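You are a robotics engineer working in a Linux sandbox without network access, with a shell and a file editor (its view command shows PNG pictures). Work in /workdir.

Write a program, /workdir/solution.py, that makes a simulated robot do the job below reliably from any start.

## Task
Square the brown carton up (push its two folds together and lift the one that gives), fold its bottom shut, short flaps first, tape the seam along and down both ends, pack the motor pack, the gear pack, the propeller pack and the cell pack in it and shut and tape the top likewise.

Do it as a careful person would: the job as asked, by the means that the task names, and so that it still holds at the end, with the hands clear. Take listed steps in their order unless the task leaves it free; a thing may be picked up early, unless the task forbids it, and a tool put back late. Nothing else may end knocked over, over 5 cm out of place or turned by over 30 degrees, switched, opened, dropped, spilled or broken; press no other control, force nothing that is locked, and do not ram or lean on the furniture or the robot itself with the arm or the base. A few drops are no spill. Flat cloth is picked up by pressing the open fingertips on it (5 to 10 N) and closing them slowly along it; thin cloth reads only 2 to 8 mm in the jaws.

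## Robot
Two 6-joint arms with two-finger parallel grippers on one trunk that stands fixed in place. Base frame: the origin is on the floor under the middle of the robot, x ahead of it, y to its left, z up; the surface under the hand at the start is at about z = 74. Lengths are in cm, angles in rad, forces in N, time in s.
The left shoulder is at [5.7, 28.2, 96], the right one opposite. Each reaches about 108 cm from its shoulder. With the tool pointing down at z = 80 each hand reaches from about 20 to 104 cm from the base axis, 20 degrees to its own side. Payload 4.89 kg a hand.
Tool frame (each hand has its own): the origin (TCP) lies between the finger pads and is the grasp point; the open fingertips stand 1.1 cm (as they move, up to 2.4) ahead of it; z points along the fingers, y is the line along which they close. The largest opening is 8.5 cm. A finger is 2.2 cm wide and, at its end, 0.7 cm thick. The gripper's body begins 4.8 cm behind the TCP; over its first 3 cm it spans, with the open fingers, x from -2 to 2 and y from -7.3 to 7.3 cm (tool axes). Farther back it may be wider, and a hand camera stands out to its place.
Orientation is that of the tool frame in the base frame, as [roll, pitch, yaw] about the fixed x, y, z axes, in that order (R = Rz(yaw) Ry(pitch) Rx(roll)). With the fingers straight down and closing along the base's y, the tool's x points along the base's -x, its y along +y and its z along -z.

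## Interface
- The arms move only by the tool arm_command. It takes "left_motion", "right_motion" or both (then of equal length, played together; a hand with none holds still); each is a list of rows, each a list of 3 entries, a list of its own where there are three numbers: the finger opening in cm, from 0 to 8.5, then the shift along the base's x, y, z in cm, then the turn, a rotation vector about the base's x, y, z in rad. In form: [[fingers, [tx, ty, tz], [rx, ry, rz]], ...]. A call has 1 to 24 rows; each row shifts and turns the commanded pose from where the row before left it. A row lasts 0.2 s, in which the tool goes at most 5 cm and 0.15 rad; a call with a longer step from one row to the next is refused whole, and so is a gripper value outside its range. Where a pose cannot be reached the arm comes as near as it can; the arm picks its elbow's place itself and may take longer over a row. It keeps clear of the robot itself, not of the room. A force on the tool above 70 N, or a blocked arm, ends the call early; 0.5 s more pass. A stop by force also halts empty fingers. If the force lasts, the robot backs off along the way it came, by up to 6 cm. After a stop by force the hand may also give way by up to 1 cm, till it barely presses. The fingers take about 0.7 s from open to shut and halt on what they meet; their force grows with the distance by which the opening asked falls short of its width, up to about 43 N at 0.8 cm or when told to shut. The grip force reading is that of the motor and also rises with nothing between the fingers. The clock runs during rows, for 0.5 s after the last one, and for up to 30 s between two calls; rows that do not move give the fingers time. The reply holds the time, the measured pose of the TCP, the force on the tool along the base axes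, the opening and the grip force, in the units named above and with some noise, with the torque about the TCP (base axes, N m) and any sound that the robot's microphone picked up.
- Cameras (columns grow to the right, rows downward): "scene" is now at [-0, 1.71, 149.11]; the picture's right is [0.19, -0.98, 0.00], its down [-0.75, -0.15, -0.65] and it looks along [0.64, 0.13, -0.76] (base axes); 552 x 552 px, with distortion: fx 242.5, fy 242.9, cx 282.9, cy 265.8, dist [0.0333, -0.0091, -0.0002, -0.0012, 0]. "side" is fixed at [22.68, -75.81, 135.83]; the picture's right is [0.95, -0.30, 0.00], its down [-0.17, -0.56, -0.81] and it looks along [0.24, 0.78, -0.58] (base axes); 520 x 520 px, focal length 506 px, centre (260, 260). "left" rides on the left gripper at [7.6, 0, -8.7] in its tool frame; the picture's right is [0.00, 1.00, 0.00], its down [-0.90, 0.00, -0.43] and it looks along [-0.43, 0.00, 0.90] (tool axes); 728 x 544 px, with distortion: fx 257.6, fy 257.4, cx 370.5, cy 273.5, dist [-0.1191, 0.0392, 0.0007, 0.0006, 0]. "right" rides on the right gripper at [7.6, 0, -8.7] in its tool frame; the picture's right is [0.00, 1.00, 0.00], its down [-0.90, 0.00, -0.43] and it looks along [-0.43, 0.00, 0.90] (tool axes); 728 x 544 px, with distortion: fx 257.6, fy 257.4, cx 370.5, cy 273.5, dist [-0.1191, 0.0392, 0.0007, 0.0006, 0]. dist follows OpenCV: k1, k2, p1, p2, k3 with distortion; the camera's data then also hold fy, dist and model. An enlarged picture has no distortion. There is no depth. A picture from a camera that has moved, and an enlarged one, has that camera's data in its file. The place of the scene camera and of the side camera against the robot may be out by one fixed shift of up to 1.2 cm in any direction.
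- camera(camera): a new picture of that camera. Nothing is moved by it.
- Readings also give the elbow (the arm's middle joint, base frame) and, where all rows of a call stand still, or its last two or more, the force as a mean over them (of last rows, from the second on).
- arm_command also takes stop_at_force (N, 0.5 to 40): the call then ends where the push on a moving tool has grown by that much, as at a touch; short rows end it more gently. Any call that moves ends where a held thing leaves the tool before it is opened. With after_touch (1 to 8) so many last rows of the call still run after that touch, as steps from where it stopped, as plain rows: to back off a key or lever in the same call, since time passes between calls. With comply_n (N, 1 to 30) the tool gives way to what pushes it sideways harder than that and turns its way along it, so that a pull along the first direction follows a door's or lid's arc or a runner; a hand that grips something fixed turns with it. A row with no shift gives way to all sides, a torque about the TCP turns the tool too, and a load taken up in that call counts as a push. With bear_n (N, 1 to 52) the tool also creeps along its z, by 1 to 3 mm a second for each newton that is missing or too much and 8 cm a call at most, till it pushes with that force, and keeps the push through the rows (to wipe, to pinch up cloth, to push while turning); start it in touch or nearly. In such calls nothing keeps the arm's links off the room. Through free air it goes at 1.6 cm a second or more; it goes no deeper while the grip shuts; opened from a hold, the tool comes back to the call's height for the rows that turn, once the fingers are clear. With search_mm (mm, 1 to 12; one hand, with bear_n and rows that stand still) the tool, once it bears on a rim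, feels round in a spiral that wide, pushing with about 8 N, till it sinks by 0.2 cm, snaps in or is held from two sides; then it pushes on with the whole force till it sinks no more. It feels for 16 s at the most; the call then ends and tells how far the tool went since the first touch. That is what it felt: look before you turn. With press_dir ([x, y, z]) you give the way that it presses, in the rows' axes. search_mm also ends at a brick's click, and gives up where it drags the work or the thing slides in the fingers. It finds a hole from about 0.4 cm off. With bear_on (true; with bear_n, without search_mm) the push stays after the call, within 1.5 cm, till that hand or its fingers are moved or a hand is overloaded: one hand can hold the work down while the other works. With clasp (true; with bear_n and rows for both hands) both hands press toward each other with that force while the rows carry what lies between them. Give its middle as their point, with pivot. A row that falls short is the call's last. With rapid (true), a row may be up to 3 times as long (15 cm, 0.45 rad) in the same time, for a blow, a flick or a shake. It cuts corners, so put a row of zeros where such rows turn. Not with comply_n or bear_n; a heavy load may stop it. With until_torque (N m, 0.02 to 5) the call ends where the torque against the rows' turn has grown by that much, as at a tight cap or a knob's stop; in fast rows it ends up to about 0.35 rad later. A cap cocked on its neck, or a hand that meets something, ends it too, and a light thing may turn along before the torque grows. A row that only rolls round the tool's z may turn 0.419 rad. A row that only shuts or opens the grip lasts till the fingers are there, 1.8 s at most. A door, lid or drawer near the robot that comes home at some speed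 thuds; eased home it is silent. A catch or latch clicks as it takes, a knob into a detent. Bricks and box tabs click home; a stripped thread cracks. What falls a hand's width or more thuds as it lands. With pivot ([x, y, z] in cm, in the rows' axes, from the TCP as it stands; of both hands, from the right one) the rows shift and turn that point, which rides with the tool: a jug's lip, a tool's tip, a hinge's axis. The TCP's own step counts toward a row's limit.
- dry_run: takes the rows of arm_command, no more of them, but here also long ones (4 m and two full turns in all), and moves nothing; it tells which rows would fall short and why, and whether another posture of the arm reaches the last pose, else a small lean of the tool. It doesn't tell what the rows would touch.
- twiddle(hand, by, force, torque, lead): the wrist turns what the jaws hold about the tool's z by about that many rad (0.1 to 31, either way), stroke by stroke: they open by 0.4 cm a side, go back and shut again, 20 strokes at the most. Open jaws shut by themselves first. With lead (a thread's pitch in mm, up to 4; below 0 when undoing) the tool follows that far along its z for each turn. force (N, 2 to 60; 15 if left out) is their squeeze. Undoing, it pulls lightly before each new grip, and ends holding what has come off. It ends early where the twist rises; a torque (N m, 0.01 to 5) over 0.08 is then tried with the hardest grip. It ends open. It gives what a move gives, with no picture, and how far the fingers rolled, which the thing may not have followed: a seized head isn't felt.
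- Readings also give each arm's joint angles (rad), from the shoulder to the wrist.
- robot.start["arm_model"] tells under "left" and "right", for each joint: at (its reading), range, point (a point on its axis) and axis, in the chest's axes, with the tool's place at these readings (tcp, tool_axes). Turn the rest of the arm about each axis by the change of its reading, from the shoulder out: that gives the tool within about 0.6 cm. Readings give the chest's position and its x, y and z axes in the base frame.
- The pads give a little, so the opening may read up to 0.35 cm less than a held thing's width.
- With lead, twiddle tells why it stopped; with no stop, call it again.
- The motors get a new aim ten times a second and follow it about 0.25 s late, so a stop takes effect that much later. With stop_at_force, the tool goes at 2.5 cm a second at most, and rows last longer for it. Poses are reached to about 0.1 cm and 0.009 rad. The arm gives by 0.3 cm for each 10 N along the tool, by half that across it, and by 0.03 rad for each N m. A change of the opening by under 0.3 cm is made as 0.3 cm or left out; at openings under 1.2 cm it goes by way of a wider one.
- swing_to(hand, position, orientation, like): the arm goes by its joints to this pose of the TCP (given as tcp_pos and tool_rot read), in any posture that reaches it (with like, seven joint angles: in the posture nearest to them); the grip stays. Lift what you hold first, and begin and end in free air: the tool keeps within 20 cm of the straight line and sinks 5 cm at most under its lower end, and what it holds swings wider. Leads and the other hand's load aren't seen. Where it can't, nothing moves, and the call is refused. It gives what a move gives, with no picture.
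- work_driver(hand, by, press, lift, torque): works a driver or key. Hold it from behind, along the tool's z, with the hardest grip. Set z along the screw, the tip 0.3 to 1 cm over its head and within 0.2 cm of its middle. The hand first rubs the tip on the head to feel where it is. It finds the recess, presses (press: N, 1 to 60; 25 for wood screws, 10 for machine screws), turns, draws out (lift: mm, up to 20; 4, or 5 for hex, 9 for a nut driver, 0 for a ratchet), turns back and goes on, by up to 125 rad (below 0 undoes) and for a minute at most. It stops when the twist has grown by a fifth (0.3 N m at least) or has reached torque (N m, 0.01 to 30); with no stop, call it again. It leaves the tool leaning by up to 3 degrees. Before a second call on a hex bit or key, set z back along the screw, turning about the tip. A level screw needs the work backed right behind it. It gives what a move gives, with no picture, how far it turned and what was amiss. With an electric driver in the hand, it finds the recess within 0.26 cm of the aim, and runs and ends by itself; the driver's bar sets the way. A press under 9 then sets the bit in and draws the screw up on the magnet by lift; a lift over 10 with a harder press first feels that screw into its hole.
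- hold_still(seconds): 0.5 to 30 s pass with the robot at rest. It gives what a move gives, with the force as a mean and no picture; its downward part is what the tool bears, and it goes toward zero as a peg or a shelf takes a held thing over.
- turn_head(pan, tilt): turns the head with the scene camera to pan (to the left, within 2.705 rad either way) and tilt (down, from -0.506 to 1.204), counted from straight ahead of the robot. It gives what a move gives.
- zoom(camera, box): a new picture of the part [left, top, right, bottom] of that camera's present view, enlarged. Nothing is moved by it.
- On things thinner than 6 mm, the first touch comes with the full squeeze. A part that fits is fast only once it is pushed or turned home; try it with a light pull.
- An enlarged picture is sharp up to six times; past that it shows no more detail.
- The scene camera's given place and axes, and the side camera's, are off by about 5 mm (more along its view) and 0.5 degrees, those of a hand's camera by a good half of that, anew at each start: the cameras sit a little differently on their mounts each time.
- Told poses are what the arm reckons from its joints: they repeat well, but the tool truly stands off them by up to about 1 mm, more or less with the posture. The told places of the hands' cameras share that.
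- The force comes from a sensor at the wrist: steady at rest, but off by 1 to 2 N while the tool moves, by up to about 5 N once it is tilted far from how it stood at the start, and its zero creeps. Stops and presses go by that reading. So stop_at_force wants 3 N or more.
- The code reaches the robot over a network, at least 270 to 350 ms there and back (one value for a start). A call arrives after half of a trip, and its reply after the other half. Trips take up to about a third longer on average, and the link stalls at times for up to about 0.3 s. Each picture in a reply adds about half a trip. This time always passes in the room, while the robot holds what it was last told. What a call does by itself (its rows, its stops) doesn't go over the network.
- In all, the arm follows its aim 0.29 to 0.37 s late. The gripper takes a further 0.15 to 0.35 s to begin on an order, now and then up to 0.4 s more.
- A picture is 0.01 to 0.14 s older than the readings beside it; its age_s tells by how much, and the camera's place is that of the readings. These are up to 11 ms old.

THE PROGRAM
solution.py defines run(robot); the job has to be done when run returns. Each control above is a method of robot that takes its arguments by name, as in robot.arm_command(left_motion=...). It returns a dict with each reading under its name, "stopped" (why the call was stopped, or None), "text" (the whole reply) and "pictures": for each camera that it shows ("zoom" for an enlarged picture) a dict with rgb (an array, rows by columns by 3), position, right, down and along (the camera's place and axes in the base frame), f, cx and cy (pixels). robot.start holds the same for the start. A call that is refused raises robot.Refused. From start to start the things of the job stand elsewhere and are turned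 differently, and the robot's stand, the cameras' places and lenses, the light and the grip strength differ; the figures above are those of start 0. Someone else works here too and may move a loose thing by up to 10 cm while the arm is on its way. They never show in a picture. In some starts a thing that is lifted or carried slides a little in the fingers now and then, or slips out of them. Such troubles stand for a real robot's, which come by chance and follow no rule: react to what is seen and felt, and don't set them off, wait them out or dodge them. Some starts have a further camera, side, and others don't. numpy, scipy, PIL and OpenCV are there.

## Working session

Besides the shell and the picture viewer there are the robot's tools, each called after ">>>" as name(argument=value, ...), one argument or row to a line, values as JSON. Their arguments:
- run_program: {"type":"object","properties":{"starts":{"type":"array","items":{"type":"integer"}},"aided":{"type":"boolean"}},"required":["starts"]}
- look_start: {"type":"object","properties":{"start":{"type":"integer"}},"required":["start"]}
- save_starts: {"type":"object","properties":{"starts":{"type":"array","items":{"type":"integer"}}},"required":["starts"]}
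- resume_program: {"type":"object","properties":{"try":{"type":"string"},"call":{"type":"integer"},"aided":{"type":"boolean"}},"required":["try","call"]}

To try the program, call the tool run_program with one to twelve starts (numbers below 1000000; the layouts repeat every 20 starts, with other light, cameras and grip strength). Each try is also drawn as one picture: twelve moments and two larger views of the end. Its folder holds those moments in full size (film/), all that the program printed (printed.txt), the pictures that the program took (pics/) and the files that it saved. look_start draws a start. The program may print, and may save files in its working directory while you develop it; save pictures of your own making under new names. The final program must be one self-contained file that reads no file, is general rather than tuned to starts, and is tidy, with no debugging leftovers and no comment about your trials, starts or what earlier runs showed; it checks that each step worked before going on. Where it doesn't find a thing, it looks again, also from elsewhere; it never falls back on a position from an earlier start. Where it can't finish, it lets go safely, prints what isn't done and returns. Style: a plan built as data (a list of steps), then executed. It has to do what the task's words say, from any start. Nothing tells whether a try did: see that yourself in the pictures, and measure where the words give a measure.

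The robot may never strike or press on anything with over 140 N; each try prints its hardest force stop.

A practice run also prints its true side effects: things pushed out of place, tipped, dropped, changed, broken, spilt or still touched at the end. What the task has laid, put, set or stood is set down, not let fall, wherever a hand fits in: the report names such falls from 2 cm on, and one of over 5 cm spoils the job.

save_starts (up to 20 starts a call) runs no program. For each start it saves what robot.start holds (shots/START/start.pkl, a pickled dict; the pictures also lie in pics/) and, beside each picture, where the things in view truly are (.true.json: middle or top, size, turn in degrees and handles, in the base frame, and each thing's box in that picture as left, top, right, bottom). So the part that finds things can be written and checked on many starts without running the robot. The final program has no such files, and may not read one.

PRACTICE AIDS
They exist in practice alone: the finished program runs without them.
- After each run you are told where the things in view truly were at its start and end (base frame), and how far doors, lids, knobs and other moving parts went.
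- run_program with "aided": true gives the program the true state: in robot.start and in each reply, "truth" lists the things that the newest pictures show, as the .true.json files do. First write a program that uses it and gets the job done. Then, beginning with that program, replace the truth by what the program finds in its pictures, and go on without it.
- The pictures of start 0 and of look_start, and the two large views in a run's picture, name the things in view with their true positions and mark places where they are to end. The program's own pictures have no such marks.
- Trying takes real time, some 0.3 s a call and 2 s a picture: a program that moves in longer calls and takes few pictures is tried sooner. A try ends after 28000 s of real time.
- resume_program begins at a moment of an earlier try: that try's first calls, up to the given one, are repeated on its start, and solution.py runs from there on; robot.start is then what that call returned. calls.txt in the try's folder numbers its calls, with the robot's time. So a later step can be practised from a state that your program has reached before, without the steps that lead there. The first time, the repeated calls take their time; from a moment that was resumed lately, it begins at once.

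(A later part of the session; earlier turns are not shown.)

```bash
cd /workdir && cat src/d_job*
```

```text
# ------------------------------------------------------------------ the carton's states

SPRUNG_BACK = [(0, 0, 0), (28, 0, 0), (55, 0, 0), (84, 0, 0), (55, 27, 0), (84, 27, 0), (55, 27, 27), (84, 27, 27)]


class Carton:
    """Where the carton is, how often it has been rolled by a quarter, and how many pairs of flaps are folded."""

    def __init__(self, pose, turns=None, folds=0):
        self.pose, self.turns, self.folds = pose, turns, folds
        self.stages = min(folds, 2), max(folds - 2, 0)
        bottom, top = (UPRIGHT if stage == 2 else BOTTOM_UP for stage in self.stages)
        self.front, self.back, self.height, self.over = {
            None: (12.1, 12.1, 0, 1.3), 0: (bottom, top, LYING, LYING), 1: (LYING, LYING, top, bottom),
            2: (top, bottom, LYING, LYING), 3: (LYING, LYING, bottom, top)}[turns]
        self.length = 36.2 if turns is None else 21.7

    def at(self, pose, quarters=0):
        return Carton(pose, self.turns + quarters if quarters else self.turns, self.folds)

    def folded(self, folds):
        return Carton(self.pose, self.turns, folds)

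    def body(self):
        frame = self.pose @ shift(y=(self.front - self.back) / 2)
        return block(frame, self.length, self.front + self.back, self.height + self.over)

    def outline(self):
        """Points on its outline, in the frame that lies in the middle of its walls."""
        return np.array([(x * self.length / 2, y, z) for x in (-1, 0, 1) for y in (self.front, 0, -self.back)
                         for z in (self.over, -self.height)])

    def looks(self):
        """The ways in which it may look. Its corners never stay quite square, least of all just after squaring."""
        if self.turns is None:
            return [flat_carton_look()]
        looks = []
        for angle in (72, 79, 86) if self.turns == 0 else (87.5 if self.folds else 89.5,):
            skew = np.eye(4)
            skew[0, 2], skew[2, 2] = -cos(angle), sin(angle)
            frame = shift(z=self.height * sin(angle)) @ spin("x", 90 * self.turns) @ skew
            looks += [carton_look(self.stages, bends).placed(frame) for bends in SPRUNG_BACK[:None if AJAR in self.stages else 1]]
        return looks

    def find(self, views, reach, swing, step, share):
        """Flaps that are ajar are only guessed at, so less is asked of the fit then."""
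        pose, fit = max((look.find(views, self.pose, reach, swing, step, share=share) for look in self.looks()),
                        key=lambda found: found[1])
        return pose, fit + 0.08 * (AJAR in self.stages)


# ------------------------------------------------------------------ the tape gun at work

class Roller:
    """Leads the gun by what its roller feels. A station is (x, z, pitch) in the frame of the carton's top.

    The tape sticks where the roller bears on it with some 4 N, and is heard to rip off the roll then.
    """

    def __init__(self, arms, top, grasp):
        self.arms, self.top, self.grasp, self.at, self.free = arms, top, grasp, None, np.zeros(3)

    def move(self, *stations, step=0.8):
        self.arms.follow({"right": [taping_key(self.top, self.grasp, *at) for at in stations]}, step, 0.07)
        self.at = vec(*stations[-1])

    def push(self, normal):
        """The force with which a face bears on the roller; its normal is given as (x, z)."""
        return ((self.arms.force("right") - self.free) @ self.top[:3, :3])[::2] @ normal

    def corrected(self, station, normal, force, stiffness):
        """The station, set deeper or less deep by what the push now lacks."""
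        return vec(*station) - np.append(normal, 0) * np.clip((force - self.push(normal)) / stiffness, -0.35, 0.35)

    def settle(self, normal, force, stiffness):
        """Goes deeper till the push is there, or till a fair push grows no more because the carton gives way."""
        last = -math.inf
        for _ in range(12):
            push = self.push(normal)
            if push > force - 1 or 3.5 < push < last + 0.2:
                return
            self.move(self.corrected(self.at, normal, force, stiffness))
            last = push
        raise Failure("the roller found nothing firm to bear on")

    def tape_wall(self, end, start, stop, pitch):
        """Begins in the air, off the end wall."""
        normal, self.free = vec(end, 0), self.arms.force("right")
        for force in (6, 7.5, 9):
            self.arms.sounds.clear()
            self.move((end * (WALL + 0.3), start, pitch))
            self.settle(normal, force, 9)
            for z in np.linspace(start, stop, 4)[1:]:
                self.move(self.corrected((self.at[0], z, pitch), normal, force, 25))
            if "rip" in self.arms.sounds:
                return
            self.move((end * (WALL + 1), stop, pitch), (end * (WALL + 1), start, pitch), step=1.5)
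        raise Failure("the tape did not take hold on the carton's end")

    def climb(self):
        """Goes on up the first wall and over its edge; higher if the roller catches there."""
        for z in np.arange(ROLLER_RADIUS + 0.5, 4, 0.5):
            self.move((self.at[0], z, 93), (HALF_LENGTH - 0.5, z, 90))
            if self.push(vec(1, 0)) < 2.5:
                return
        raise Failure("the roller did not get over the carton's edge")

    def tape_top(self, *stations):
        normal = vec(0, 1)
        self.arms.sounds.clear()
        for x, pitch in stations:
            self.settle(normal, 6.5, 25)
            self.move(self.corrected((x, self.at[1], pitch), normal, 9, 45), step=1.0)
        if "rip" not in self.arms.sounds:
            raise Failure("the tape did not stick to the flaps")

    def cut(self):
        """Steepens the gun till its blade parts the tape, and takes it off the carton."""
        x, z, _ = self.at
        for pitch in (43, 49, 55, 61, 68):
            self.move((x - (pitch - 43) / 25, z, pitch))
            if "snap" in self.arms.sounds:
                self.move((x - 3, z, pitch), (x - 4, 4, 55), step=2.5)
                return
        raise Failure("the tape was not cut")


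# ------------------------------------------------------------------ the job

HOME = {"left": (shift(42, 36, 120) @ leaning(180, 15), OPEN), "right": (shift(40, -48, 120) @ leaning(180, 15), OPEN)}
LIKE, FAINTLY_LIKE = 0.28, 0.18    # the least fit of a look that counts as the thing
TIGHT = -0.6    # the least room that will do, since balls overstate the hands
STACK = 8.2    # how high the packs may be piled
PACK_ENDS = dict(zip(PACKS, (1, -1, 1, -1)))    # they make two piles, one toward each end of the carton
CREEP = {BOTTOM_UP: shift(-1) @ spin("z", 5), UPRIGHT: shift()}    # how the carton gives way as its short flaps are folded
USUAL_GRIPS, GRIP_SPREAD = (33, -10, 33, 12), (2.5, 15, 2.5, 15)
USUAL_GUN, GUN_SPREAD = (26, 0, -15), (9, 6, 30)    # the hand's lean; how the gun is drawn back and turned


def viewing_key(point, distance, bearing, lean):
    """The key from which the hand's camera sees a point from so far, beside the fingers."""
    return shift(*point) @ leaning(bearing, lean) @ shift(distance * sin(8) - 7.6, 0, 8.7 - distance * cos(8)), OPEN


def first_keys(leg):
    return {hand: keys[0] for hand, keys in leg.items()}


def lying_flat(name, pose):
    """The nearest pose in which a thing lies on the table, right side up."""
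    return place(*spot_of(pose)) @ shift(z=-FALLEN_LOOKS[name].points[:, 2].min())


def lies_flat(name, pose):
    return apart(pose, lying_flat(name, pose), 10) < 0.1


class Job:
    """Things are where they were last seen or put, but those that are held or may have moved are unsure."""

    def __init__(self, robot):
        self.robot, self.arms = robot, Arms(robot)
        self.things, self.unsure, self.homes, self.places, self.carton, self.table = {}, set(), {}, {}, None, None
        self.held, self.grasp, self.picked_at = None, None, None
        self.mounts = {hand: (np.zeros(3), 0.0) for hand in HANDS}
        self.unloaded = None    # while the left hand holds the flaps down, what it read when it was free

    # ---- what is in the way

    def fixtures(self, *but):
        bodies = {"leaflet": [leaflet_body(self.things["leaflet"])], "tray": [block(self.things["tray"], 19, 25, 3.8)],
                  GUN: gun_bodies(self.things[GUN])}
        return [body for name in bodies if name not in (*but, *self.unsure) for body in bodies[name]]

    def obstacles(self, *but):
        return self.fixtures(*but) + [self.carton.body()]

    def surroundings(self, name):
        if name not in PACKS:
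            return self.obstacles(name)
        middle, others = self.things[name][:3, 3], PACKS.keys() & self.things.keys() - {name, *self.unsure}
        return (self.fixtures("tray") + [pack_body(other, self.things[other]) for other in others]
                + container(self.things["tray"], 19, 25, 1.4, middle) + container(self.carton.pose, 21.7, 15.7, 15, middle))

    def table_room(self, points):
        return -distance_to([self.table], points).max()

    def above(self, key, height):
        """The key raised by so much, or as far as is needed to be above a carton that is close by."""
        if self.carton and distance_to([self.carton.body()], key[0][:3, 3]) < 5:
            height = max(height, TABLE + self.carton.height + self.carton.over + 5 - key[0][2, 3])
        return raised(key, height)

    def travel(self, goals, *pace):
        self.arms.travel(goals, self.obstacles(), *pace)

    # ---- seeing

    def views(self, *cameras):
        arms = self.arms
        balls, views = {}, []
        for hand in HANDS:
            centres, radii = balls_of(hand, joints_for(hand, arms.pose(hand)[None]), vec(arms.width(hand)), arms.loads[hand])
            balls[hand] = np.column_stack([centres[0], radii])
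        for camera in cameras:
            in_the_way = np.vstack([balls[hand][:WRIST_BALLS if hand == camera else None] for hand in HANDS])
            hulls = gripper_hulls(arms.pose(camera), arms.width(camera)) if camera in HANDS else ()
            views.append(View(self.robot.camera(camera=camera)["pictures"][camera], in_the_way, hulls))
            if camera in HANDS:
                views[-1].position -= arms.pose(camera)[:3, :3] @ self.mounts[camera][0]
        return views

    def calibrate(self, hand, picture):
        """The fingertips in a hand's picture show how far its camera is from where it is told to be."""
        pose = self.arms.pose(hand)
        seen, fit = fingertips_look(self.arms.width(hand)).find([View(picture)], pose, 1.0, 0, 0.16, rise=1.2)
        if fit > max(LIKE, self.mounts[hand][1]):
            self.mounts[hand] = carried(np.linalg.inv(pose), seen[:3, 3]), fit

    def go_and_view(self, hands, point, distance, bearings, lean, leeway=(45, 10)):
        """Views of a point from these hands, each from about its bearing; none if there is no room for that."""
        def keys(farther, *settings):
            return {hand: viewing_key(point, distance + max(0, farther), *settings[2 * i:2 * i + 2]) for i, hand in enumerate(hands)}

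        def room_of(*settings):
            return room_along([{hand: [key] for hand, key in keys(*settings).items()}], self.arms.keys, self.obstacles())

        def room_and_sight(*settings):
            lines = np.vstack([np.linspace(point, carried(pose, HAND_BALLS[0, :3]), 10)[2:] for pose, _ in keys(*settings).values()])
            return np.append(room_of(*settings), distance_to(screens, lines).clip(-1).min())

        screens = self.fixtures("tray", GUN) + container(self.carton.pose, 21.7, 15.7, self.carton.height + self.carton.over, point)
        settings, _ = search(room_and_sight, [0] + [value for bearing in bearings for value in (bearing, lean)],
                             [6, *leeway * len(hands)], 5, 30)
        if room_of(*settings).min() < TIGHT:
            return []
        self.travel(keys(*settings))
        return self.views(*hands)

    def survey(self):
        arms = self.arms
        for hand in HANDS:
            self.calibrate(hand, self.robot.start["pictures"][hand])
        arms.follow({hand: [raised(key, max(0, 114 - key[0][2, 3]))] for hand, key in arms.keys.items()}, 4.9)
        arms.travel(HOME, [block(place(130, 0, 0), 180, 300, 28)])
        wanted = {"flat": (flat_carton_look(), place(60, -20, 90), 42, 100, 1.5),
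                  "tray": (tray_look(), place(60, 15, 0), 35, 90, 2),
                  "leaflet": (leaflet_look(), place(75, -10, 0), 40, 70, 2.5),
                  GUN: (LOOKS[GUN], place(65, -55, 0), 45, 100, 1.5)}
        for pan in (-0.2, -0.6, 0.2):
            self.robot.turn_head(pan=pan, tilt=0.9)
            views = self.views("scene", *HANDS)
            for name, (look, *search_range) in list(wanted.items()):
                pose, fit = look.find(views[:1], *search_range)
                if fit > LIKE:
                    closer, fit = look.find(views[1:], pose, 3, 5, 0.6)
                    self.things[name] = closer if fit > LIKE else pose
                    del wanted[name]
            if not wanted:
                self.carton = Carton(self.things.pop("flat"))
                before = place(*spot_of(self.carton.pose) * (1, 1, 0) - (20, 0, 0))
                self.things["edge"], _ = table_edge_look().find(views, before, 20, 70, 3)
                along = [carried(np.linalg.inv(self.things["edge"]), pose[:3, 3])[1] for pose in self.things.values()]
                self.table = solid(self.things["edge"], [(-X, 0 * X), (Y, Y * (max(along) + 18)), (-Y, Y * (min(along) - 14))])
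                return
        raise Failure("not found: " + ", ".join(wanted))

    def see_carton(self, free=HANDS, in_doubt=False):
        """Looks from where the hands are. Unless that clearly shows the expected, the free ones also look from higher up."""
        carton, views = self.carton, self.views(*HANDS)
        pose, fit = carton.find(views, 6, 15, 1.0, 0.15)
        if in_doubt or fit < LIKE or apart(pose, carton.pose, 10) > 1.8:
            middle = carton.pose[:3, 3] + Z * (carton.height + carton.over)
            bearings = [yaw_of(carton.pose) + bearing for bearing in ((0, 180) if free == HANDS else (-105,))]
            views += self.go_and_view(free, middle, 36, bearings, 25)
            pose, fit = carton.find(views, 5, 12, 1.0, 0.3)
            if free == HANDS:
                elsewhere, better = carton.find(views, 15, 45, 1.2, 0.3)
                pose, fit = (elsewhere, better) if better > fit + 0.03 else (pose, fit)
            if fit < 0.6 * LIKE:
                raise Failure("the carton is not to be seen as it should be")
        self.carton = carton.at(pose)
        return apart(pose, carton.pose, 10)

    def search_for(self, name):
        """Looks from high above its last place, then round the carton, and at what it finds from two sides."""
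        hand, look, last = [hand_for(name)], FALLEN_LOOKS[name], self.things[name][:3, 3]
        rests, unlike = (GUN_RESTS, self.fixtures(GUN)) if name == GUN else (PACK_RESTS, self.fixtures("tray"))
< truncated lines 291-579 >
...tep)
        self.carton = Carton(self.carton.pose, 0)

    def carry(self, where, quarters):
        arms, pose = self.arms, self.places[where]

        def legs_for():
            start, end = self.carton, self.carton.at(pose, quarters)
            grips, _ = search(lambda *grips: self.carrying_room(start, end, grips), USUAL_GRIPS, GRIP_SPREAD, 5, 24)
            return carry_legs(carry_bodies(start, end), grips)

        legs = self.approach(legs_for, self.see_carton)
        arms.follow(legs["beside"])
        free = {hand: arms.force(hand) for hand in HANDS}
        arms.follow(legs["near"], 1.0)
        arms.follow(legs["clasp"], 0.25)
        if self.squeeze(free) < 3:
            raise Failure("the hands found no carton between them")
        arms.follow(legs["carry"], 1.8, 0.1)
        self.carton = self.carton.at(pose, quarters)
        arms.follow(legs["let go"], 0.5)
        arms.follow(legs["leave"], 3)

    # ---- folding

    def fold_short_flaps(self, folds):
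        """So many pairs of flaps stay folded from before."""
        arms = self.arms
        if self.carton.folds > folds:
            self.carton = self.carton.folded(folds + AJAR)
        legs = self.approach(lambda: short_flap_legs(self.carton.pose, self.carton.height), self.see_carton)
        arms.follow(legs["above"])
        unloaded = arms.force("left")
        self.carton = self.carton.folded(folds + 1)
        for name, step in (("down", 2.5), ("fold", 0.9), ("take over", 1.0)):
            arms.follow(legs[name], step)
        arms.press("left", 7, unloaded)
        arms.follow(legs["leave"])
        self.carton = self.carton.at(self.carton.pose @ CREEP[self.carton.height])

    def fold_long_flaps(self):
        arms = self.arms
        legs = self.approach(lambda: long_flap_legs(self.carton.pose, self.carton.height), lambda: self.see_carton(["right"]))
        for name, step in (("first above", 3), ("first", 0.7), ("make room", 3), ("first down", 0.8)):
            arms.follow(legs[name], step)
        self.unloaded = arms.force("left")
        arms.follow(legs["second"], 0.8)
        arms.follow(legs["leave"])
        arms.press("left", 12, self.unloaded)
        self.carton = self.carton.folded(self.carton.folds + 1)

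    # ---- handling the tape gun

    def see_grasp(self):
        """Looks at how the gun sits in the fingers now."""
        grasp, fit = grasp_seen(self.views("right")[0], self.arms.pose("right"), self.grasp)
        if fit < 0.35:
            raise Failure("the gun does not sit in the fingers as it should")
        self.grasp, self.arms.loads["right"] = grasp, load_of(GUN, grasp)

    def standing_way(self, gun, grasp):
        """The best draw and turn for standing the gun up from this pose, and the room that they leave."""
        return search(lambda *standing: self.standing_up_room(gun, grasp, self.carton, self.arms.keys, *standing),
                      USUAL_GUN[1:], GUN_SPREAD[1:], 4, 20)

    def taping_grasp(self):
        """The grasp by which the gun is best stood up and used, and the room that it has for being stood up."""
        keys, gun, top = self.arms.keys, self.things[GUN], top_of(self.carton.pose, self.carton.height)

        def room_of(lean, *standing):
            grasp = gun_grasp(lean)
            return np.append(self.standing_up_room(gun, grasp, self.carton, keys, *standing),
                             room_along(taping_outline(top, grasp), keys, self.fixtures(GUN), {"right": load_of(GUN, grasp)}))

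        grasp = gun_grasp(search(room_of, USUAL_GUN, GUN_SPREAD, 5, 24)[0][0])
        return grasp, self.standing_way(gun, grasp)[1] if lies_flat(GUN, gun) else -math.inf

    def best_rest(self, grasp, at_home):
        """Where the gun, held by this grasp, is best laid down, and the room for that."""
        def room_of(x, y, yaw):
            rest, keys = place(x, y, yaw), self.arms.keys
            way, outline = gun_laying_keys(rest, grasp), carried(rest, FALLEN_LOOKS[GUN].points[::3])
            room = room_along([{"right": [raised(way[0], 7), *way[::2], backed(way[-1], 5)]}], keys, self.obstacles(GUN))
            if at_home:
                return room
            return np.concatenate([room, [distance_to(self.obstacles(GUN), outline).min() - 3, self.table_room(outline) - 1],
                                   self.standing_up_room(rest, gun_grasp(USUAL_GUN[0]), self.carton, keys, *USUAL_GUN[1:])])

        spot, room = search(room_of, spot_of(self.homes.get(GUN, self.things[GUN])), [0.1] * 3 if at_home else (22, 12, 35), 6, 24)
        return place(*spot), room

    def move_gun(self, at_home):
        """Takes it however it lies, and lays it right side up where it belongs, or else where it can be stood up."""
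        def choose():
            grasps = self.grasps_with_room(GUN, self.things[GUN], self.surroundings(GUN))
            grasps.sort(key=lambda entry: -merit(entry[0]))
            rooms = [np.append(room, self.best_rest(grasp, at_home)[1]) for room, grasp in grasps[:5]]
            best = max(range(len(rooms)), key=lambda i: merit(rooms[i]))
            return grasps[best][1], rooms[best].min()

        if self.room_to_take(GUN, self.things[GUN]) < TIGHT and not self.slide_free(GUN):
            raise Failure("the hand cannot get at the gun's handle")
        self.take(GUN, choose)
        rest, _ = self.best_rest(self.grasp, at_home)
        way = gun_laying_keys(rest, self.grasp)
        self.arms.follow({"right": [raised(self.arms.keys["right"], 9)]}, 2)
        self.travel({"right": raised(way[0], 7)}, 3, 0.1)
        self.arms.follow({"right": [raised(way[0], 3), *way[1:-1]]}, 1.2, 0.06)
        self.set_down(way[-1])
        self.things[GUN] = rest
        self.see_thing(GUN)

    def ready_gun(self):
        """Sees to it that the gun lies flat where the right hand can stand it up."""
        self.empty_hands()
        if GUN in self.unsure:
            self.search_for(GUN)
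        for _ in range(3):
            if self.taping_grasp()[1] > TIGHT:
                return
            self.move_gun(at_home=False)
        raise Failure("the tape gun does not come to lie as it should")

    def take_gun(self):
        arms = self.arms
        self.take(GUN, self.taping_grasp)
        self.see_grasp()
        self.picked_at = None
        standing, _ = self.standing_way(self.things[GUN], self.grasp)
        arms.follow({"right": standing_keys(arms.pose("right") @ np.linalg.inv(self.grasp), self.grasp, *standing)}, 2, 0.1)
        arms.follow({"right": [raised(arms.keys["right"], 3)]})

    def lay_gun_down(self):
        """Where it belongs if it can be laid there from hanging, else where it was taken from."""
        for rest in (self.homes[GUN], self.things[GUN]):
            standing, room = self.standing_way(rest, self.grasp)
            if room > TIGHT:
                break
        self.travel({"right": raised(standing_keys(rest, self.grasp, *standing)[-1], 3)}, 3, 0.1)
        try:
            self.see_grasp()
            doubt = 0
        except Failure:
            doubt = 9    # the gun is levelled this much higher, and the table then rights it in the fingers
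        way = standing_keys(rest, self.grasp, *standing)
        self.arms.follow({"right": [raised(key, doubt) for key in way[::-1]] + way[:1]}, 2, 0.1)
        self.set_down((rest @ self.grasp, 0.0))
        self.things[GUN] = rest

    def put_gun_back(self):
        """Fetches it if it then lies out of its place."""
        self.empty_hands()
        self.see_thing(GUN)
        for _ in range(3):
            if apart(self.homes[GUN] @ shift(9), self.things[GUN] @ shift(9), 8) < 3.5:
                return
            self.move_gun(at_home=lies_flat(GUN, self.things[GUN]))
        raise Failure("the tape gun does not stay in its place")

    # ---- taping

    def see_seam(self):
        self.see_carton(["right"], np.linalg.norm(difference(self.carton.pose, self.arms.pose("right"))[0][:2]) > 15)

    def hold_flaps(self, hold):
        arms = self.arms
        if self.unloaded is None:
            self.travel({"left": raised(hold, 4)})
        arms.follow({"left": [raised(arms.keys["left"], 2.5), raised(hold, 2.5), raised(hold, 0.5)]}, 2.5)
        self.unloaded = arms.force("left")
        arms.follow({"left": [raised(hold, -0.2)]}, 0.4)
        arms.press("left", 8, self.unloaded)

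    def tape(self):
        arms, top = self.arms, top_of(self.carton.pose, self.carton.height)
        if self.unloaded is None:
            self.hold_flaps(seam_hold_key(top))
        self.travel({"right": taping_key(top, self.grasp, 14, 4, 87)}, 3, 0.1)
        self.see_grasp()
        roller = Roller(arms, top, self.grasp)
        roller.move((14, 3, 90), (WALL + 1.2, -TAPE_LEG, 95), step=2.5)
        arms.press("left", 12, self.unloaded)
        roller.tape_wall(1, -TAPE_LEG, -0.6, 95)
        roller.climb()
        arms.press("left", 8, self.unloaded)
        roller.tape_top((9.2, 89), (7.6, 87), (6, 86))
        self.hold_flaps(lane_hold_key(top))
        roller.tape_top((4, 79), (2, 73), (-1, 70), (-4, 67), (-7, 57), (-9.8, 47))
        height = roller.at[1]
        arms.press("left", 13, self.unloaded)
        roller.move((-11.3, height + 0.2, 45), (-12.4, height - 0.1, 40), (-WALL - 1.4, 0.2, 36), (-WALL - 1.4, -1.2, 35))
        roller.tape_wall(-1, -1.2, -TAPE_LEG, 35)
        roller.cut()
        arms.follow({"left": [raised(arms.keys["left"], 2), raised(backed(arms.keys["left"], 8), 6)]})
        self.unloaded = None

    def check_tape(self):
        """Each hand looks at its half of the seam and at its end wall. The tape is redder than the card, or it gleams."""
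        top = top_of(self.carton.pose, self.carton.height)
        for hand in HANDS:
            end = END[hand]
            views = self.go_and_view([hand], carried(top, vec(16 * end, 0, -1)), 24, [yaw_of(top) + 90 - 90 * end], 12, (12, 10))
            if not views:
                raise Failure(f"the {hand} hand has no room to look at it")
            top = top_of(self.carton.find(views, 3, 8, 0.8, 0.15)[0], self.carton.height)
            for part, points in (("seam", [(end * x, 0, 0) for x in (1, 3.5, 6, 8.5)]),
                                 ("end", [(end * 10.7, 0, -z) for z in (2.2, 3.1, 4)])):
                left, *lane, right = (views[0].shades(carried(top, np.array(points) + Y * y)) for y in (-5, -1.2, 0, 1.2, 5))
                redder, brighter = (np.array(lane) - (left + right) / 2).transpose(1, 0, 2)
                if np.any((redder + np.maximum(0, brighter) > 0.08).sum(0) < 2):
                    raise Failure(f"the tape is missing on the {hand} {part}")

    # ---- packing

    def pack_grasp(self, name):
        """The best grasp, and its room. One across the pack's width and with little turning to the carton is preferred."""
        def worth(room, grasp):
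            _, turn = difference(self.things[name] @ grasp, self.carton.pose @ leaning(90 + 90 * PACK_ENDS[name], 0))
            return merit(room) - np.linalg.norm(turn) / 3 - spans(name, grasp)[1] / 2 - 100 * (room.min() < TIGHT)

        room, grasp = max(self.grasps_with_room(name, self.things[name], self.surroundings(name)), key=lambda entry: worth(*entry))
        return grasp, room.min()

    def is_packed(self, name):
        x, y, z = carried(np.linalg.inv(self.carton.pose) @ self.things[name], LOOKS[name].points).T
        return abs(x).max() < HALF_LENGTH + 0.7 and abs(y).max() < HALF_WIDTH + 0.7 and z.max() < 2 * BOARD + STACK

    def tip_over(self, name):
        """Leans a pack that stands on edge till it comes to lie flat."""
        arms = self.arms
        self.take(name, lambda: self.pack_grasp(name))
        (pose, opening), (_, across, height) = arms.keys["left"], spans(name, self.grasp)
        ways = [(pose @ about((0, side * across / 2, finger_reach(across) + height - 3), spin("x", 42 * side)), opening) for side in (1, -1)]
        key = max(ways, key=lambda key: merit(room_along([{"left": [key]}], arms.keys, self.surroundings(name))))
        arms.follow({"left": [raised(arms.keys["left"], 2), raised(key, 2)]}, 1.5)
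        self.set_down(key)
        self.search_for(name)

    def ready_pack(self, name):
        """Looks at this pack and those that follow it, and sees to it that this one lies flat and free."""
        self.empty_hands()
        tray = self.things["tray"]
        views = self.go_and_view(["left"], tray[:3, 3], 36, [180], 0)
        for other in set(list(PACKS)[list(PACKS).index(name):]) - self.unsure:
            pose, fit = LOOKS[other].find(views, tray @ shift(z=0.4 + SIZES[other][2] / 2), 20, 90, 1)
            self.things[other] = pose if fit > FAINTLY_LIKE else self.things.get(other, tray)
            if fit <= FAINTLY_LIKE:
                self.unsure.add(other)
        if name in self.unsure:
            self.search_for(name)
        for _ in range(3):
            grasp, room = self.pack_grasp(name)
            if room > TIGHT and spans(name, grasp)[2] > 4:
                self.tip_over(name)
            elif room > TIGHT or not self.slide_free(name):
                return

    def pack(self, name):
        """One that has fallen into the carton is laid properly too, if the fingers can get at it."""
        def key_at(height):
            pose, _ = touching(self.carton.pose, (4.6 * PACK_ENDS[name], 0, 2 * BOARD + height + 1),
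                               leaning(90 + 90 * PACK_ENDS[name], 0), spans(name, self.grasp)[1])
            return pose, openings(name, self.grasp)[1]

        if self.is_packed(name) and self.pack_grasp(name)[1] < TIGHT:
            return
        self.take(name, lambda: self.pack_grasp(name))
        self.arms.follow({"left": [self.above(self.arms.keys["left"], 7)]})
        self.approach(lambda: {"above": {"left": [key_at(19)]}}, lambda: self.see_carton(["right"]))
        self.arms.follow({"left": [key_at(STACK)]})
        self.set_down(key_at(0), STACK - SIZES[name][2])
        self.see_thing(name)
        if not self.is_packed(name):
            raise Failure(f"the {name} does not lie in the carton")

    # ---- after a failure, and at the end

    def withdraw(self, hands):
        """Opens the hands that hold nothing, and takes them up and away from the work."""
        arms = self.arms
        arms.resume_from_reading(HANDS)
        if self.held and not arms.holds(hand_for(self.held)):
            self.things[self.held], self.held = arms.pose(hand_for(self.held)), None
        for hand in hands:
            if hand == "left":
                self.unloaded = None
            if not arms.holds(hand):
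                arms.grip(hand, min(OPEN, arms.width(hand) + 1.5))
        arms.follow({hand: [raised(backed(arms.keys[hand], 1.5), 1.5), self.above(backed(arms.keys[hand], 4), 9)] for hand in hands}, 2)

    def let_go(self):
        self.empty_hands()
        self.withdraw(HANDS)

    def go_home(self):
        self.travel(HOME)
```

```bash
cd /workdir && sed -n 288,582p src/d_job.py
```

```text
        """Looks from high above its last place, then round the carton, and at what it finds from two sides."""
        hand, look, last = [hand_for(name)], FALLEN_LOOKS[name], self.things[name][:3, 3]
        rests, unlike = (GUN_RESTS, self.fixtures(GUN)) if name == GUN else (PACK_RESTS, self.fixtures("tray"))
        self.unsure.add(name)
        for point, reach in [(last, 14), (last, 32), *((point, 26) for point in carried(self.carton.pose, ring((0, 0, 0), 20, 4)))]:
            views = self.go_and_view(hand, vec(*point[:2], TABLE + 2), 45, [180], 0, (45, 22))
            pose, fit = look.find_fallen(views, point, reach, rests, unlike)
            if fit < 0.5 * FAINTLY_LIKE:
                continue
            middle = carried(pose, look.points.mean(0))
            views = [view for bearing in (120, 240) for view in self.go_and_view(hand, middle, 30, [bearing], 15, (30, 20))]
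            pose, fit = look.find_fallen(views, middle, 4, rests, unlike)
            if fit > FAINTLY_LIKE:
                flat, fit = LOOKS[name].find(views, lying_flat(name, pose), 1.5, 5, 0.4)
                self.things[name] = flat if fit > LIKE and apart(pose, flat, 12) < 2.6 else pose
                self.unsure.remove(name)
                return
        raise Failure(f"the {name} is not to be seen")

    def see_thing(self, name):
        """Looks from where the hand is, and searches unless that shows about the expected. Tells how far it has moved."""
        known = self.things[name]
        look, like = (LOOKS[name], LIKE) if name == GUN and lies_flat(name, known) else (FALLEN_LOOKS[name], FAINTLY_LIKE)
        pose, fit = look.find(self.views(hand_for(name)), known, 3, 10, 0.5, share=0.4)
        if name in self.unsure or fit < like or apart(pose, known, 5) > 2.8:
            self.search_for(name)
        else:
            self.things[name] = pose
        return np.linalg.norm(carried(self.things[name] - known, look.points.mean(0)))

    def approach(self, legs_for, see):
        """Goes to where the legs begin, and again till a look from there shows nothing new."""
        change = math.inf
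        for _ in range(5):
            legs = legs_for()
            self.travel(first_keys(next(iter(legs.values()))))
            if change < 2:
                return legs
            change = see()
        raise Failure("what the hands went for is not where they looked for it")

    # ---- taking, setting down and sliding things

    def grasps_with_room(self, name, pose, bodies):
        """Pairs of room and grasp, for a thing in this pose."""
        bodies = bodies + gun_bodies(pose)[:2] if name == GUN else bodies
        keys = [((pose @ grasp, openings(name, grasp)[0]), grasp) for grasp in grasps_of(name, pose)]
        return [(room_along([{hand_for(name): [key, backed(key, 5), self.above(backed(key, 5), 5)]}], self.arms.keys, bodies), grasp)
                for key, grasp in keys]

    def room_to_take(self, name, pose):
        return max(room.min() for room, _ in self.grasps_with_room(name, pose, self.surroundings(name)))

    def take(self, name, choose):
        """Grips a thing. Choose gives a grasp, and the room that it leaves, for where the thing lies now."""
        arms, hand = self.arms, hand_for(name)

        def legs_for():
            self.grasp, room = choose()
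            if room < TIGHT:
                raise Failure(f"there is no room to take the {name} where it lies")
            key = self.things[name] @ self.grasp, openings(name, self.grasp)[0]
            return {"above": {hand: [self.above(backed((key[0], OPEN), 5), 5)]}, "near": {hand: [backed(key, 5)]}, "down": {hand: [key]}}

        legs = self.approach(legs_for, lambda: self.see_thing(name))
        self.homes.setdefault(name, self.things[name])
        self.unsure.add(name)
        arms.follow(legs["near"])
        if arms.follow(legs["down"], 0.5, stop_at_force=8) and apart(arms.pose(hand), legs["down"][hand][0][0], 0) > 0.6:
            raise Failure(f"the fingers met something on their way to the {name}")
        arms.grip(hand, openings(name, self.grasp)[1])
        if abs(arms.width(hand) - spans(name, self.grasp)[1]) > 0.6 or arms.width(hand) < arms.keys[hand][1] + 0.15:
            raise Failure(f"the fingers did not close on the {name}")
        self.held, self.picked_at, arms.loads[hand] = name, arms.keys[hand], load_of(name, self.grasp)

    def set_down(self, key, slack=3.0):
        """Lowers what is held till it bears on something, at most so far above the key, lets go of it and leaves."""
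        arms, name, hand = self.arms, self.held, hand_for(self.held)
        if not arms.follow({hand: [raised(key, -2.5)]}, 0.45, stop_at_force=8 if name == GUN else 4):
            raise Failure(f"there is nothing to set the {name} on")
        if arms.pose(hand)[2, 3] > key[0][2, 3] + slack:
            raise Failure(f"something is in the {name}'s way")
        self.things[name], self.held = arms.pose(hand) @ np.linalg.inv(self.grasp), None
        self.unsure.remove(name)
        arms.release(hand, openings(name, self.grasp)[0])
        near = backed(arms.keys[hand], 5)
        arms.follow({hand: [near, self.above(near, 5)]}, 3)

    def empty_hands(self):
        """Takes what is held back to where it came from."""
        if self.held and self.picked_at is None:
            self.lay_gun_down()
        elif self.held:
            self.travel({hand_for(self.held): raised(self.picked_at, 20)}, 3, 0.1)
            self.set_down(self.picked_at, 20)

    def drag(self, hand, outline, bodies, room_at, usual, spread):
        """Presses the shut fingers on what has this outline, and draws it by about the usual shift to where it has room.

        Gives the shift, or None if there is no room for any.
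        """
        arms, top = self.arms, vec(*outline.mean(0)[:2], outline[:, 2].max())

        def keys(x, y, bearing, lean):
            return [touching(shift(*top), at, leaning(bearing, lean), 0) for at in ((0, 0, 2), (0, 0, 0), (x, y, 0))]

        def room_of(x, y, *attitude):
            way, passing = keys(x, y, *attitude), np.vstack([outline + vec(x, y, 0) * share for share in (0.4, 0.7, 1)])
            return np.append(room_along([{hand: [self.above(way[0], 6), *way]}], arms.keys, bodies),
                             [room_at(shift(x, y)), 3 * distance_to(bodies, passing).min() + 1, self.table_room(passing)])

        (x, y, *attitude), room = search(room_of, (*usual, 180, 5), (spread, spread, 60, 16))
        if room < TIGHT:
            return None
        near, *_ = keys(x, y, *attitude)
        self.travel({hand: self.above(near, 6)})
        arms.follow({hand: [near]})
        unloaded = arms.force(hand)
        if not arms.follow({hand: [raised(near, TABLE - top[2] - 2)]}, 0.3, stop_at_force=3):
            raise Failure(f"the {hand} hand found nothing to press on")
        arms.press(hand, 10, unloaded)
        arms.follow({hand: [(shift(x, y) @ arms.keys[hand][0], 0.0)]}, 0.8)
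        arms.follow({hand: [raised(arms.keys[hand], 1), self.above(arms.keys[hand], 8)]})
        return shift(x, y)

    def slide_free(self, name):
        """Draws a thing away from what keeps the fingers from it. Tells whether that could be done."""
        pose = self.things[name]
        by = self.drag(hand_for(name), carried(pose, FALLEN_LOOKS[name].points[::3]), self.surroundings(name),
                       lambda by: self.room_to_take(name, by @ pose), (0, 0), 7 if name == GUN else 4)
        if by is not None:
            self.things[name] = by @ pose
            self.search_for(name)
        return by is not None

    def slide_tray(self, goal):
        for _ in range(3):
            tray = self.things["tray"]
            by, _ = difference(tray, goal)
            if np.linalg.norm(by) < 2.5:
                return
            self.drag("left", carried(tray, np.array(corners_of(19, 25, 1.4))), self.obstacles("tray"), lambda by: 5, by[:2], 0.1)
            pose, fit = LOOKS["tray"].find(self.go_and_view(["left"], goal[:3, 3], 45, [180], 0), goal, 22, 40, 2)
            if fit < LIKE:
                raise Failure("the tray is not to be seen")
            self.things["tray"] = pose
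        raise Failure("the tray does not slide to its place")

    def slide_tray_aside(self):
        if "tray" in self.places:
            self.homes.setdefault("tray", self.things["tray"])
            self.slide_tray(self.places["tray"])

    def slide_tray_back(self):
        """The carton, which stands there, is slid away first."""
        if "tray" in self.places:
            self.see_carton()
            outline = carried(self.carton.pose @ shift(z=self.carton.height), self.carton.outline())
            home = [block(self.homes["tray"], 19, 25, 20)]
            if distance_to(home, outline).min() < 2:
                by = self.drag("right", outline, self.fixtures(), lambda by: distance_to(home, carried(by, outline)).min() - 3,
                               difference(self.carton.pose, self.places["turning"])[0][:2], 12)
                if by is None:
                    raise Failure("there is no other place for the carton")
                self.carton = self.carton.at(by @ self.carton.pose)
                self.see_carton(in_doubt=True)
            self.slide_tray(self.homes["tray"])

    # ---- choosing places

    def standing_room(self, carton):
        """The carton's room among the other things, and on the table."""
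        points = carried(carton.pose @ shift(z=carton.height), carton.outline())
        return vec(distance_to(self.fixtures(), points).min() - 1, self.table_room(points) + 1)

    def standing_up_room(self, gun, grasp, carton, keys, draw, turn):
        way = standing_keys(gun, grasp, draw, turn)
        return room_along([{"right": [raised(way[0], 8), *way[::2]]}], keys, self.fixtures(GUN) + [carton.body()],
                          {"right": load_of(GUN, grasp)})

    def working_room(self, height, x, y, yaw, gun_lean):
        pose, grasp = place(x, y, yaw), gun_grasp(gun_lean)
        crept = pose @ CREEP[height]
        bodies, holding = self.fixtures(GUN), {"right": load_of(GUN, grasp)}
        legs = [*short_flap_legs(pose, height).values(), *long_flap_legs(crept, height).values()]
        return np.concatenate([self.standing_room(Carton(pose, 1)) - 2, room_along(legs, HOME, bodies),
                               room_along(taping_outline(top_of(crept, height), grasp), HOME, bodies, holding)])

    def carrying_room(self, start, end, grips):
        bodies = carry_bodies(start, end)
        points = np.vstack([carried(body, start.outline()) for body in bodies])
        return np.append(room_along(carry_legs(bodies, grips).values(), HOME, self.fixtures()),
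                         distance_to(self.fixtures(), points).min() - 1)

    def turning_room(self, x, y, yaw, *grips):
        stances = [Carton(place(x, y, yaw), turns, 2) for turns in (1, 2, 3)]
        return np.concatenate([self.standing_room(stance) for stance in stances]
                              + [self.carrying_room(stances[i], stances[i + 1], grips[4 * i:4 * i + 4]) for i in (0, 1)])

    def squaring_room(self, pose, lean, *grips):
        squared = Carton(pose, 0)
        return np.concatenate([room_along(squaring_legs(pose, lean).values(), HOME, self.fixtures()),
                               self.carrying_room(squared, squared.at(self.places["turning"], 1), grips)])

    def room_at_best_places(self):
        """The gun needs no room where it lies if it has to be fetched from there anyway."""
        def gun_room(carton, lean, *standing):
            return self.standing_up_room(self.things[GUN], gun_grasp(lean), carton, HOME, *standing)

        def room_of(x, y, yaw, lean, *standing):
            room = self.working_room(height, x, y, yaw, lean)
            return np.append(room, gun_room(Carton(place(x, y, yaw), 1, 2), lean, *standing)) if in_reach else room

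        rooms, in_reach = [], search(lambda *settings: gun_room(self.carton, *settings), USUAL_GUN, GUN_SPREAD, 5, 24)[1] > 0
        for name, height, yaw in (("bottom", BOTTOM_UP, 52), ("top", UPRIGHT, 57)):
            settings, room = search(room_of, (49, -19, yaw, *USUAL_GUN), (8, 11, 15, *GUN_SPREAD), 10)
            self.places[name] = place(*settings[:3])
            rooms.append(room)
        settings, room = search(self.turning_room, (*settings[:2], 92, *USUAL_GRIPS * 2), (9, 9, 15, *GRIP_SPREAD * 2), 12, 60)
        self.places["turning"] = place(*settings[:3])
        return min(room, *rooms)

    def choose_places(self):
        """If the tray is in the way, it gets a place farther from the table's edge for the time being."""
        tray, room = self.things["tray"], self.room_at_best_places()
        if room < -1.5:
            self.things["tray"] = self.places["tray"] = shift(*20 * self.things["edge"][:3, 0]) @ tray
            room, self.things["tray"] = self.room_at_best_places(), tray
        if room < -1.5:
            raise Failure("there is no room to work on the carton")

    # ---- squaring and turning

    def squeeze(self, free):
        """With what force the hands push the carton's ends together, given what they read when free."""
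        return min(END[hand] * (self.arms.force(hand) - free[hand]) @ self.carton.pose[:3, 0] for hand in HANDS)

    def room_to_square(self, pose):
        (lean, *_), room = search(lambda *settings: self.squaring_room(pose, *settings),
                                  (15, *USUAL_GRIPS), (5, *GRIP_SPREAD), 5, 24)
        return lean, room

    def make_room(self):
        """Slides the flat carton to a better place if the hands could not square it up and lift it where it lies."""
        def room_at(x, y, yaw, *settings):
            flat = self.carton.at(place(x, y, yaw))
            return np.append(self.squaring_room(flat.pose, *settings), self.standing_room(flat))

        def legs_for():
            attitudes, _ = search(lambda *attitudes: room_along(sliding_legs(self.carton.pose, goal, attitudes).values(),
                                                                HOME, self.fixtures()), (125, 25, 215, 25), (25, 10) * 2, 4, 20)
            return sliding_legs(self.carton.pose, goal, attitudes)

        arms = self.arms
        _, room = self.room_to_square(self.carton.pose)
        if room > 1:
            return
        settings, better = search(room_at, (*spot_of(self.places["turning"]), 15, *USUAL_GRIPS), (4, 5, 10, 5, *GRIP_SPREAD))
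        if better < room + 0.5:
            return
        goal = place(*settings[:3])
        legs = self.approach(legs_for, self.see_carton)
        arms.follow(legs["near"])
        unloaded = {hand: arms.force(hand) for hand in HANDS}
        arms.follow(legs["down"], 0.6)
        for hand in HANDS:
            arms.press(hand, 6, unloaded[hand])
        deeper = {hand: arms.keys[hand][0][2, 3] - legs["slide"][hand][0][0][2, 3] for hand in HANDS}
        arms.follow({hand: [raised(key, deeper[hand]) for key in legs["slide"][hand]] for hand in HANDS}, 1.2)
        self.carton = self.carton.at(goal)
        arms.follow(legs["leave"])

    def square_up(self):
        def legs_for():
            lean, room = self.room_to_square(self.carton.pose)
            if room < -1.5:
                raise Failure("there is no room where it lies")
            return squaring_legs(self.carton.pose, lean)

        arms, legs = self.arms, self.approach(legs_for, self.see_carton)
        arms.follow(legs["above"])
        arms.follow(legs["down"], 2.5)
        free = {hand: arms.force(hand) for hand in HANDS}
        arms.follow(legs["squeeze"], 0.5)
        if self.squeeze(free) < 12:
            raise Failure("the hands found no folds between them")
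        arms.follow(legs["lift"], 0.6)
        if self.squeeze(free) > 10:
            arms.follow({hand: legs["lift"][hand][::-1] + legs["down"][hand] for hand in HANDS}, 0.8)
            raise Failure("the fold did not give")
        for name, step in (("raise", 1.3), ("make room", 4), ("overbend", 1.5), ("ease", 1.2)):
            arms.follow(legs[name], step)
        self.carton = Carton(self.carton.pose, 0)

    def carry(self, where, quarters):
```

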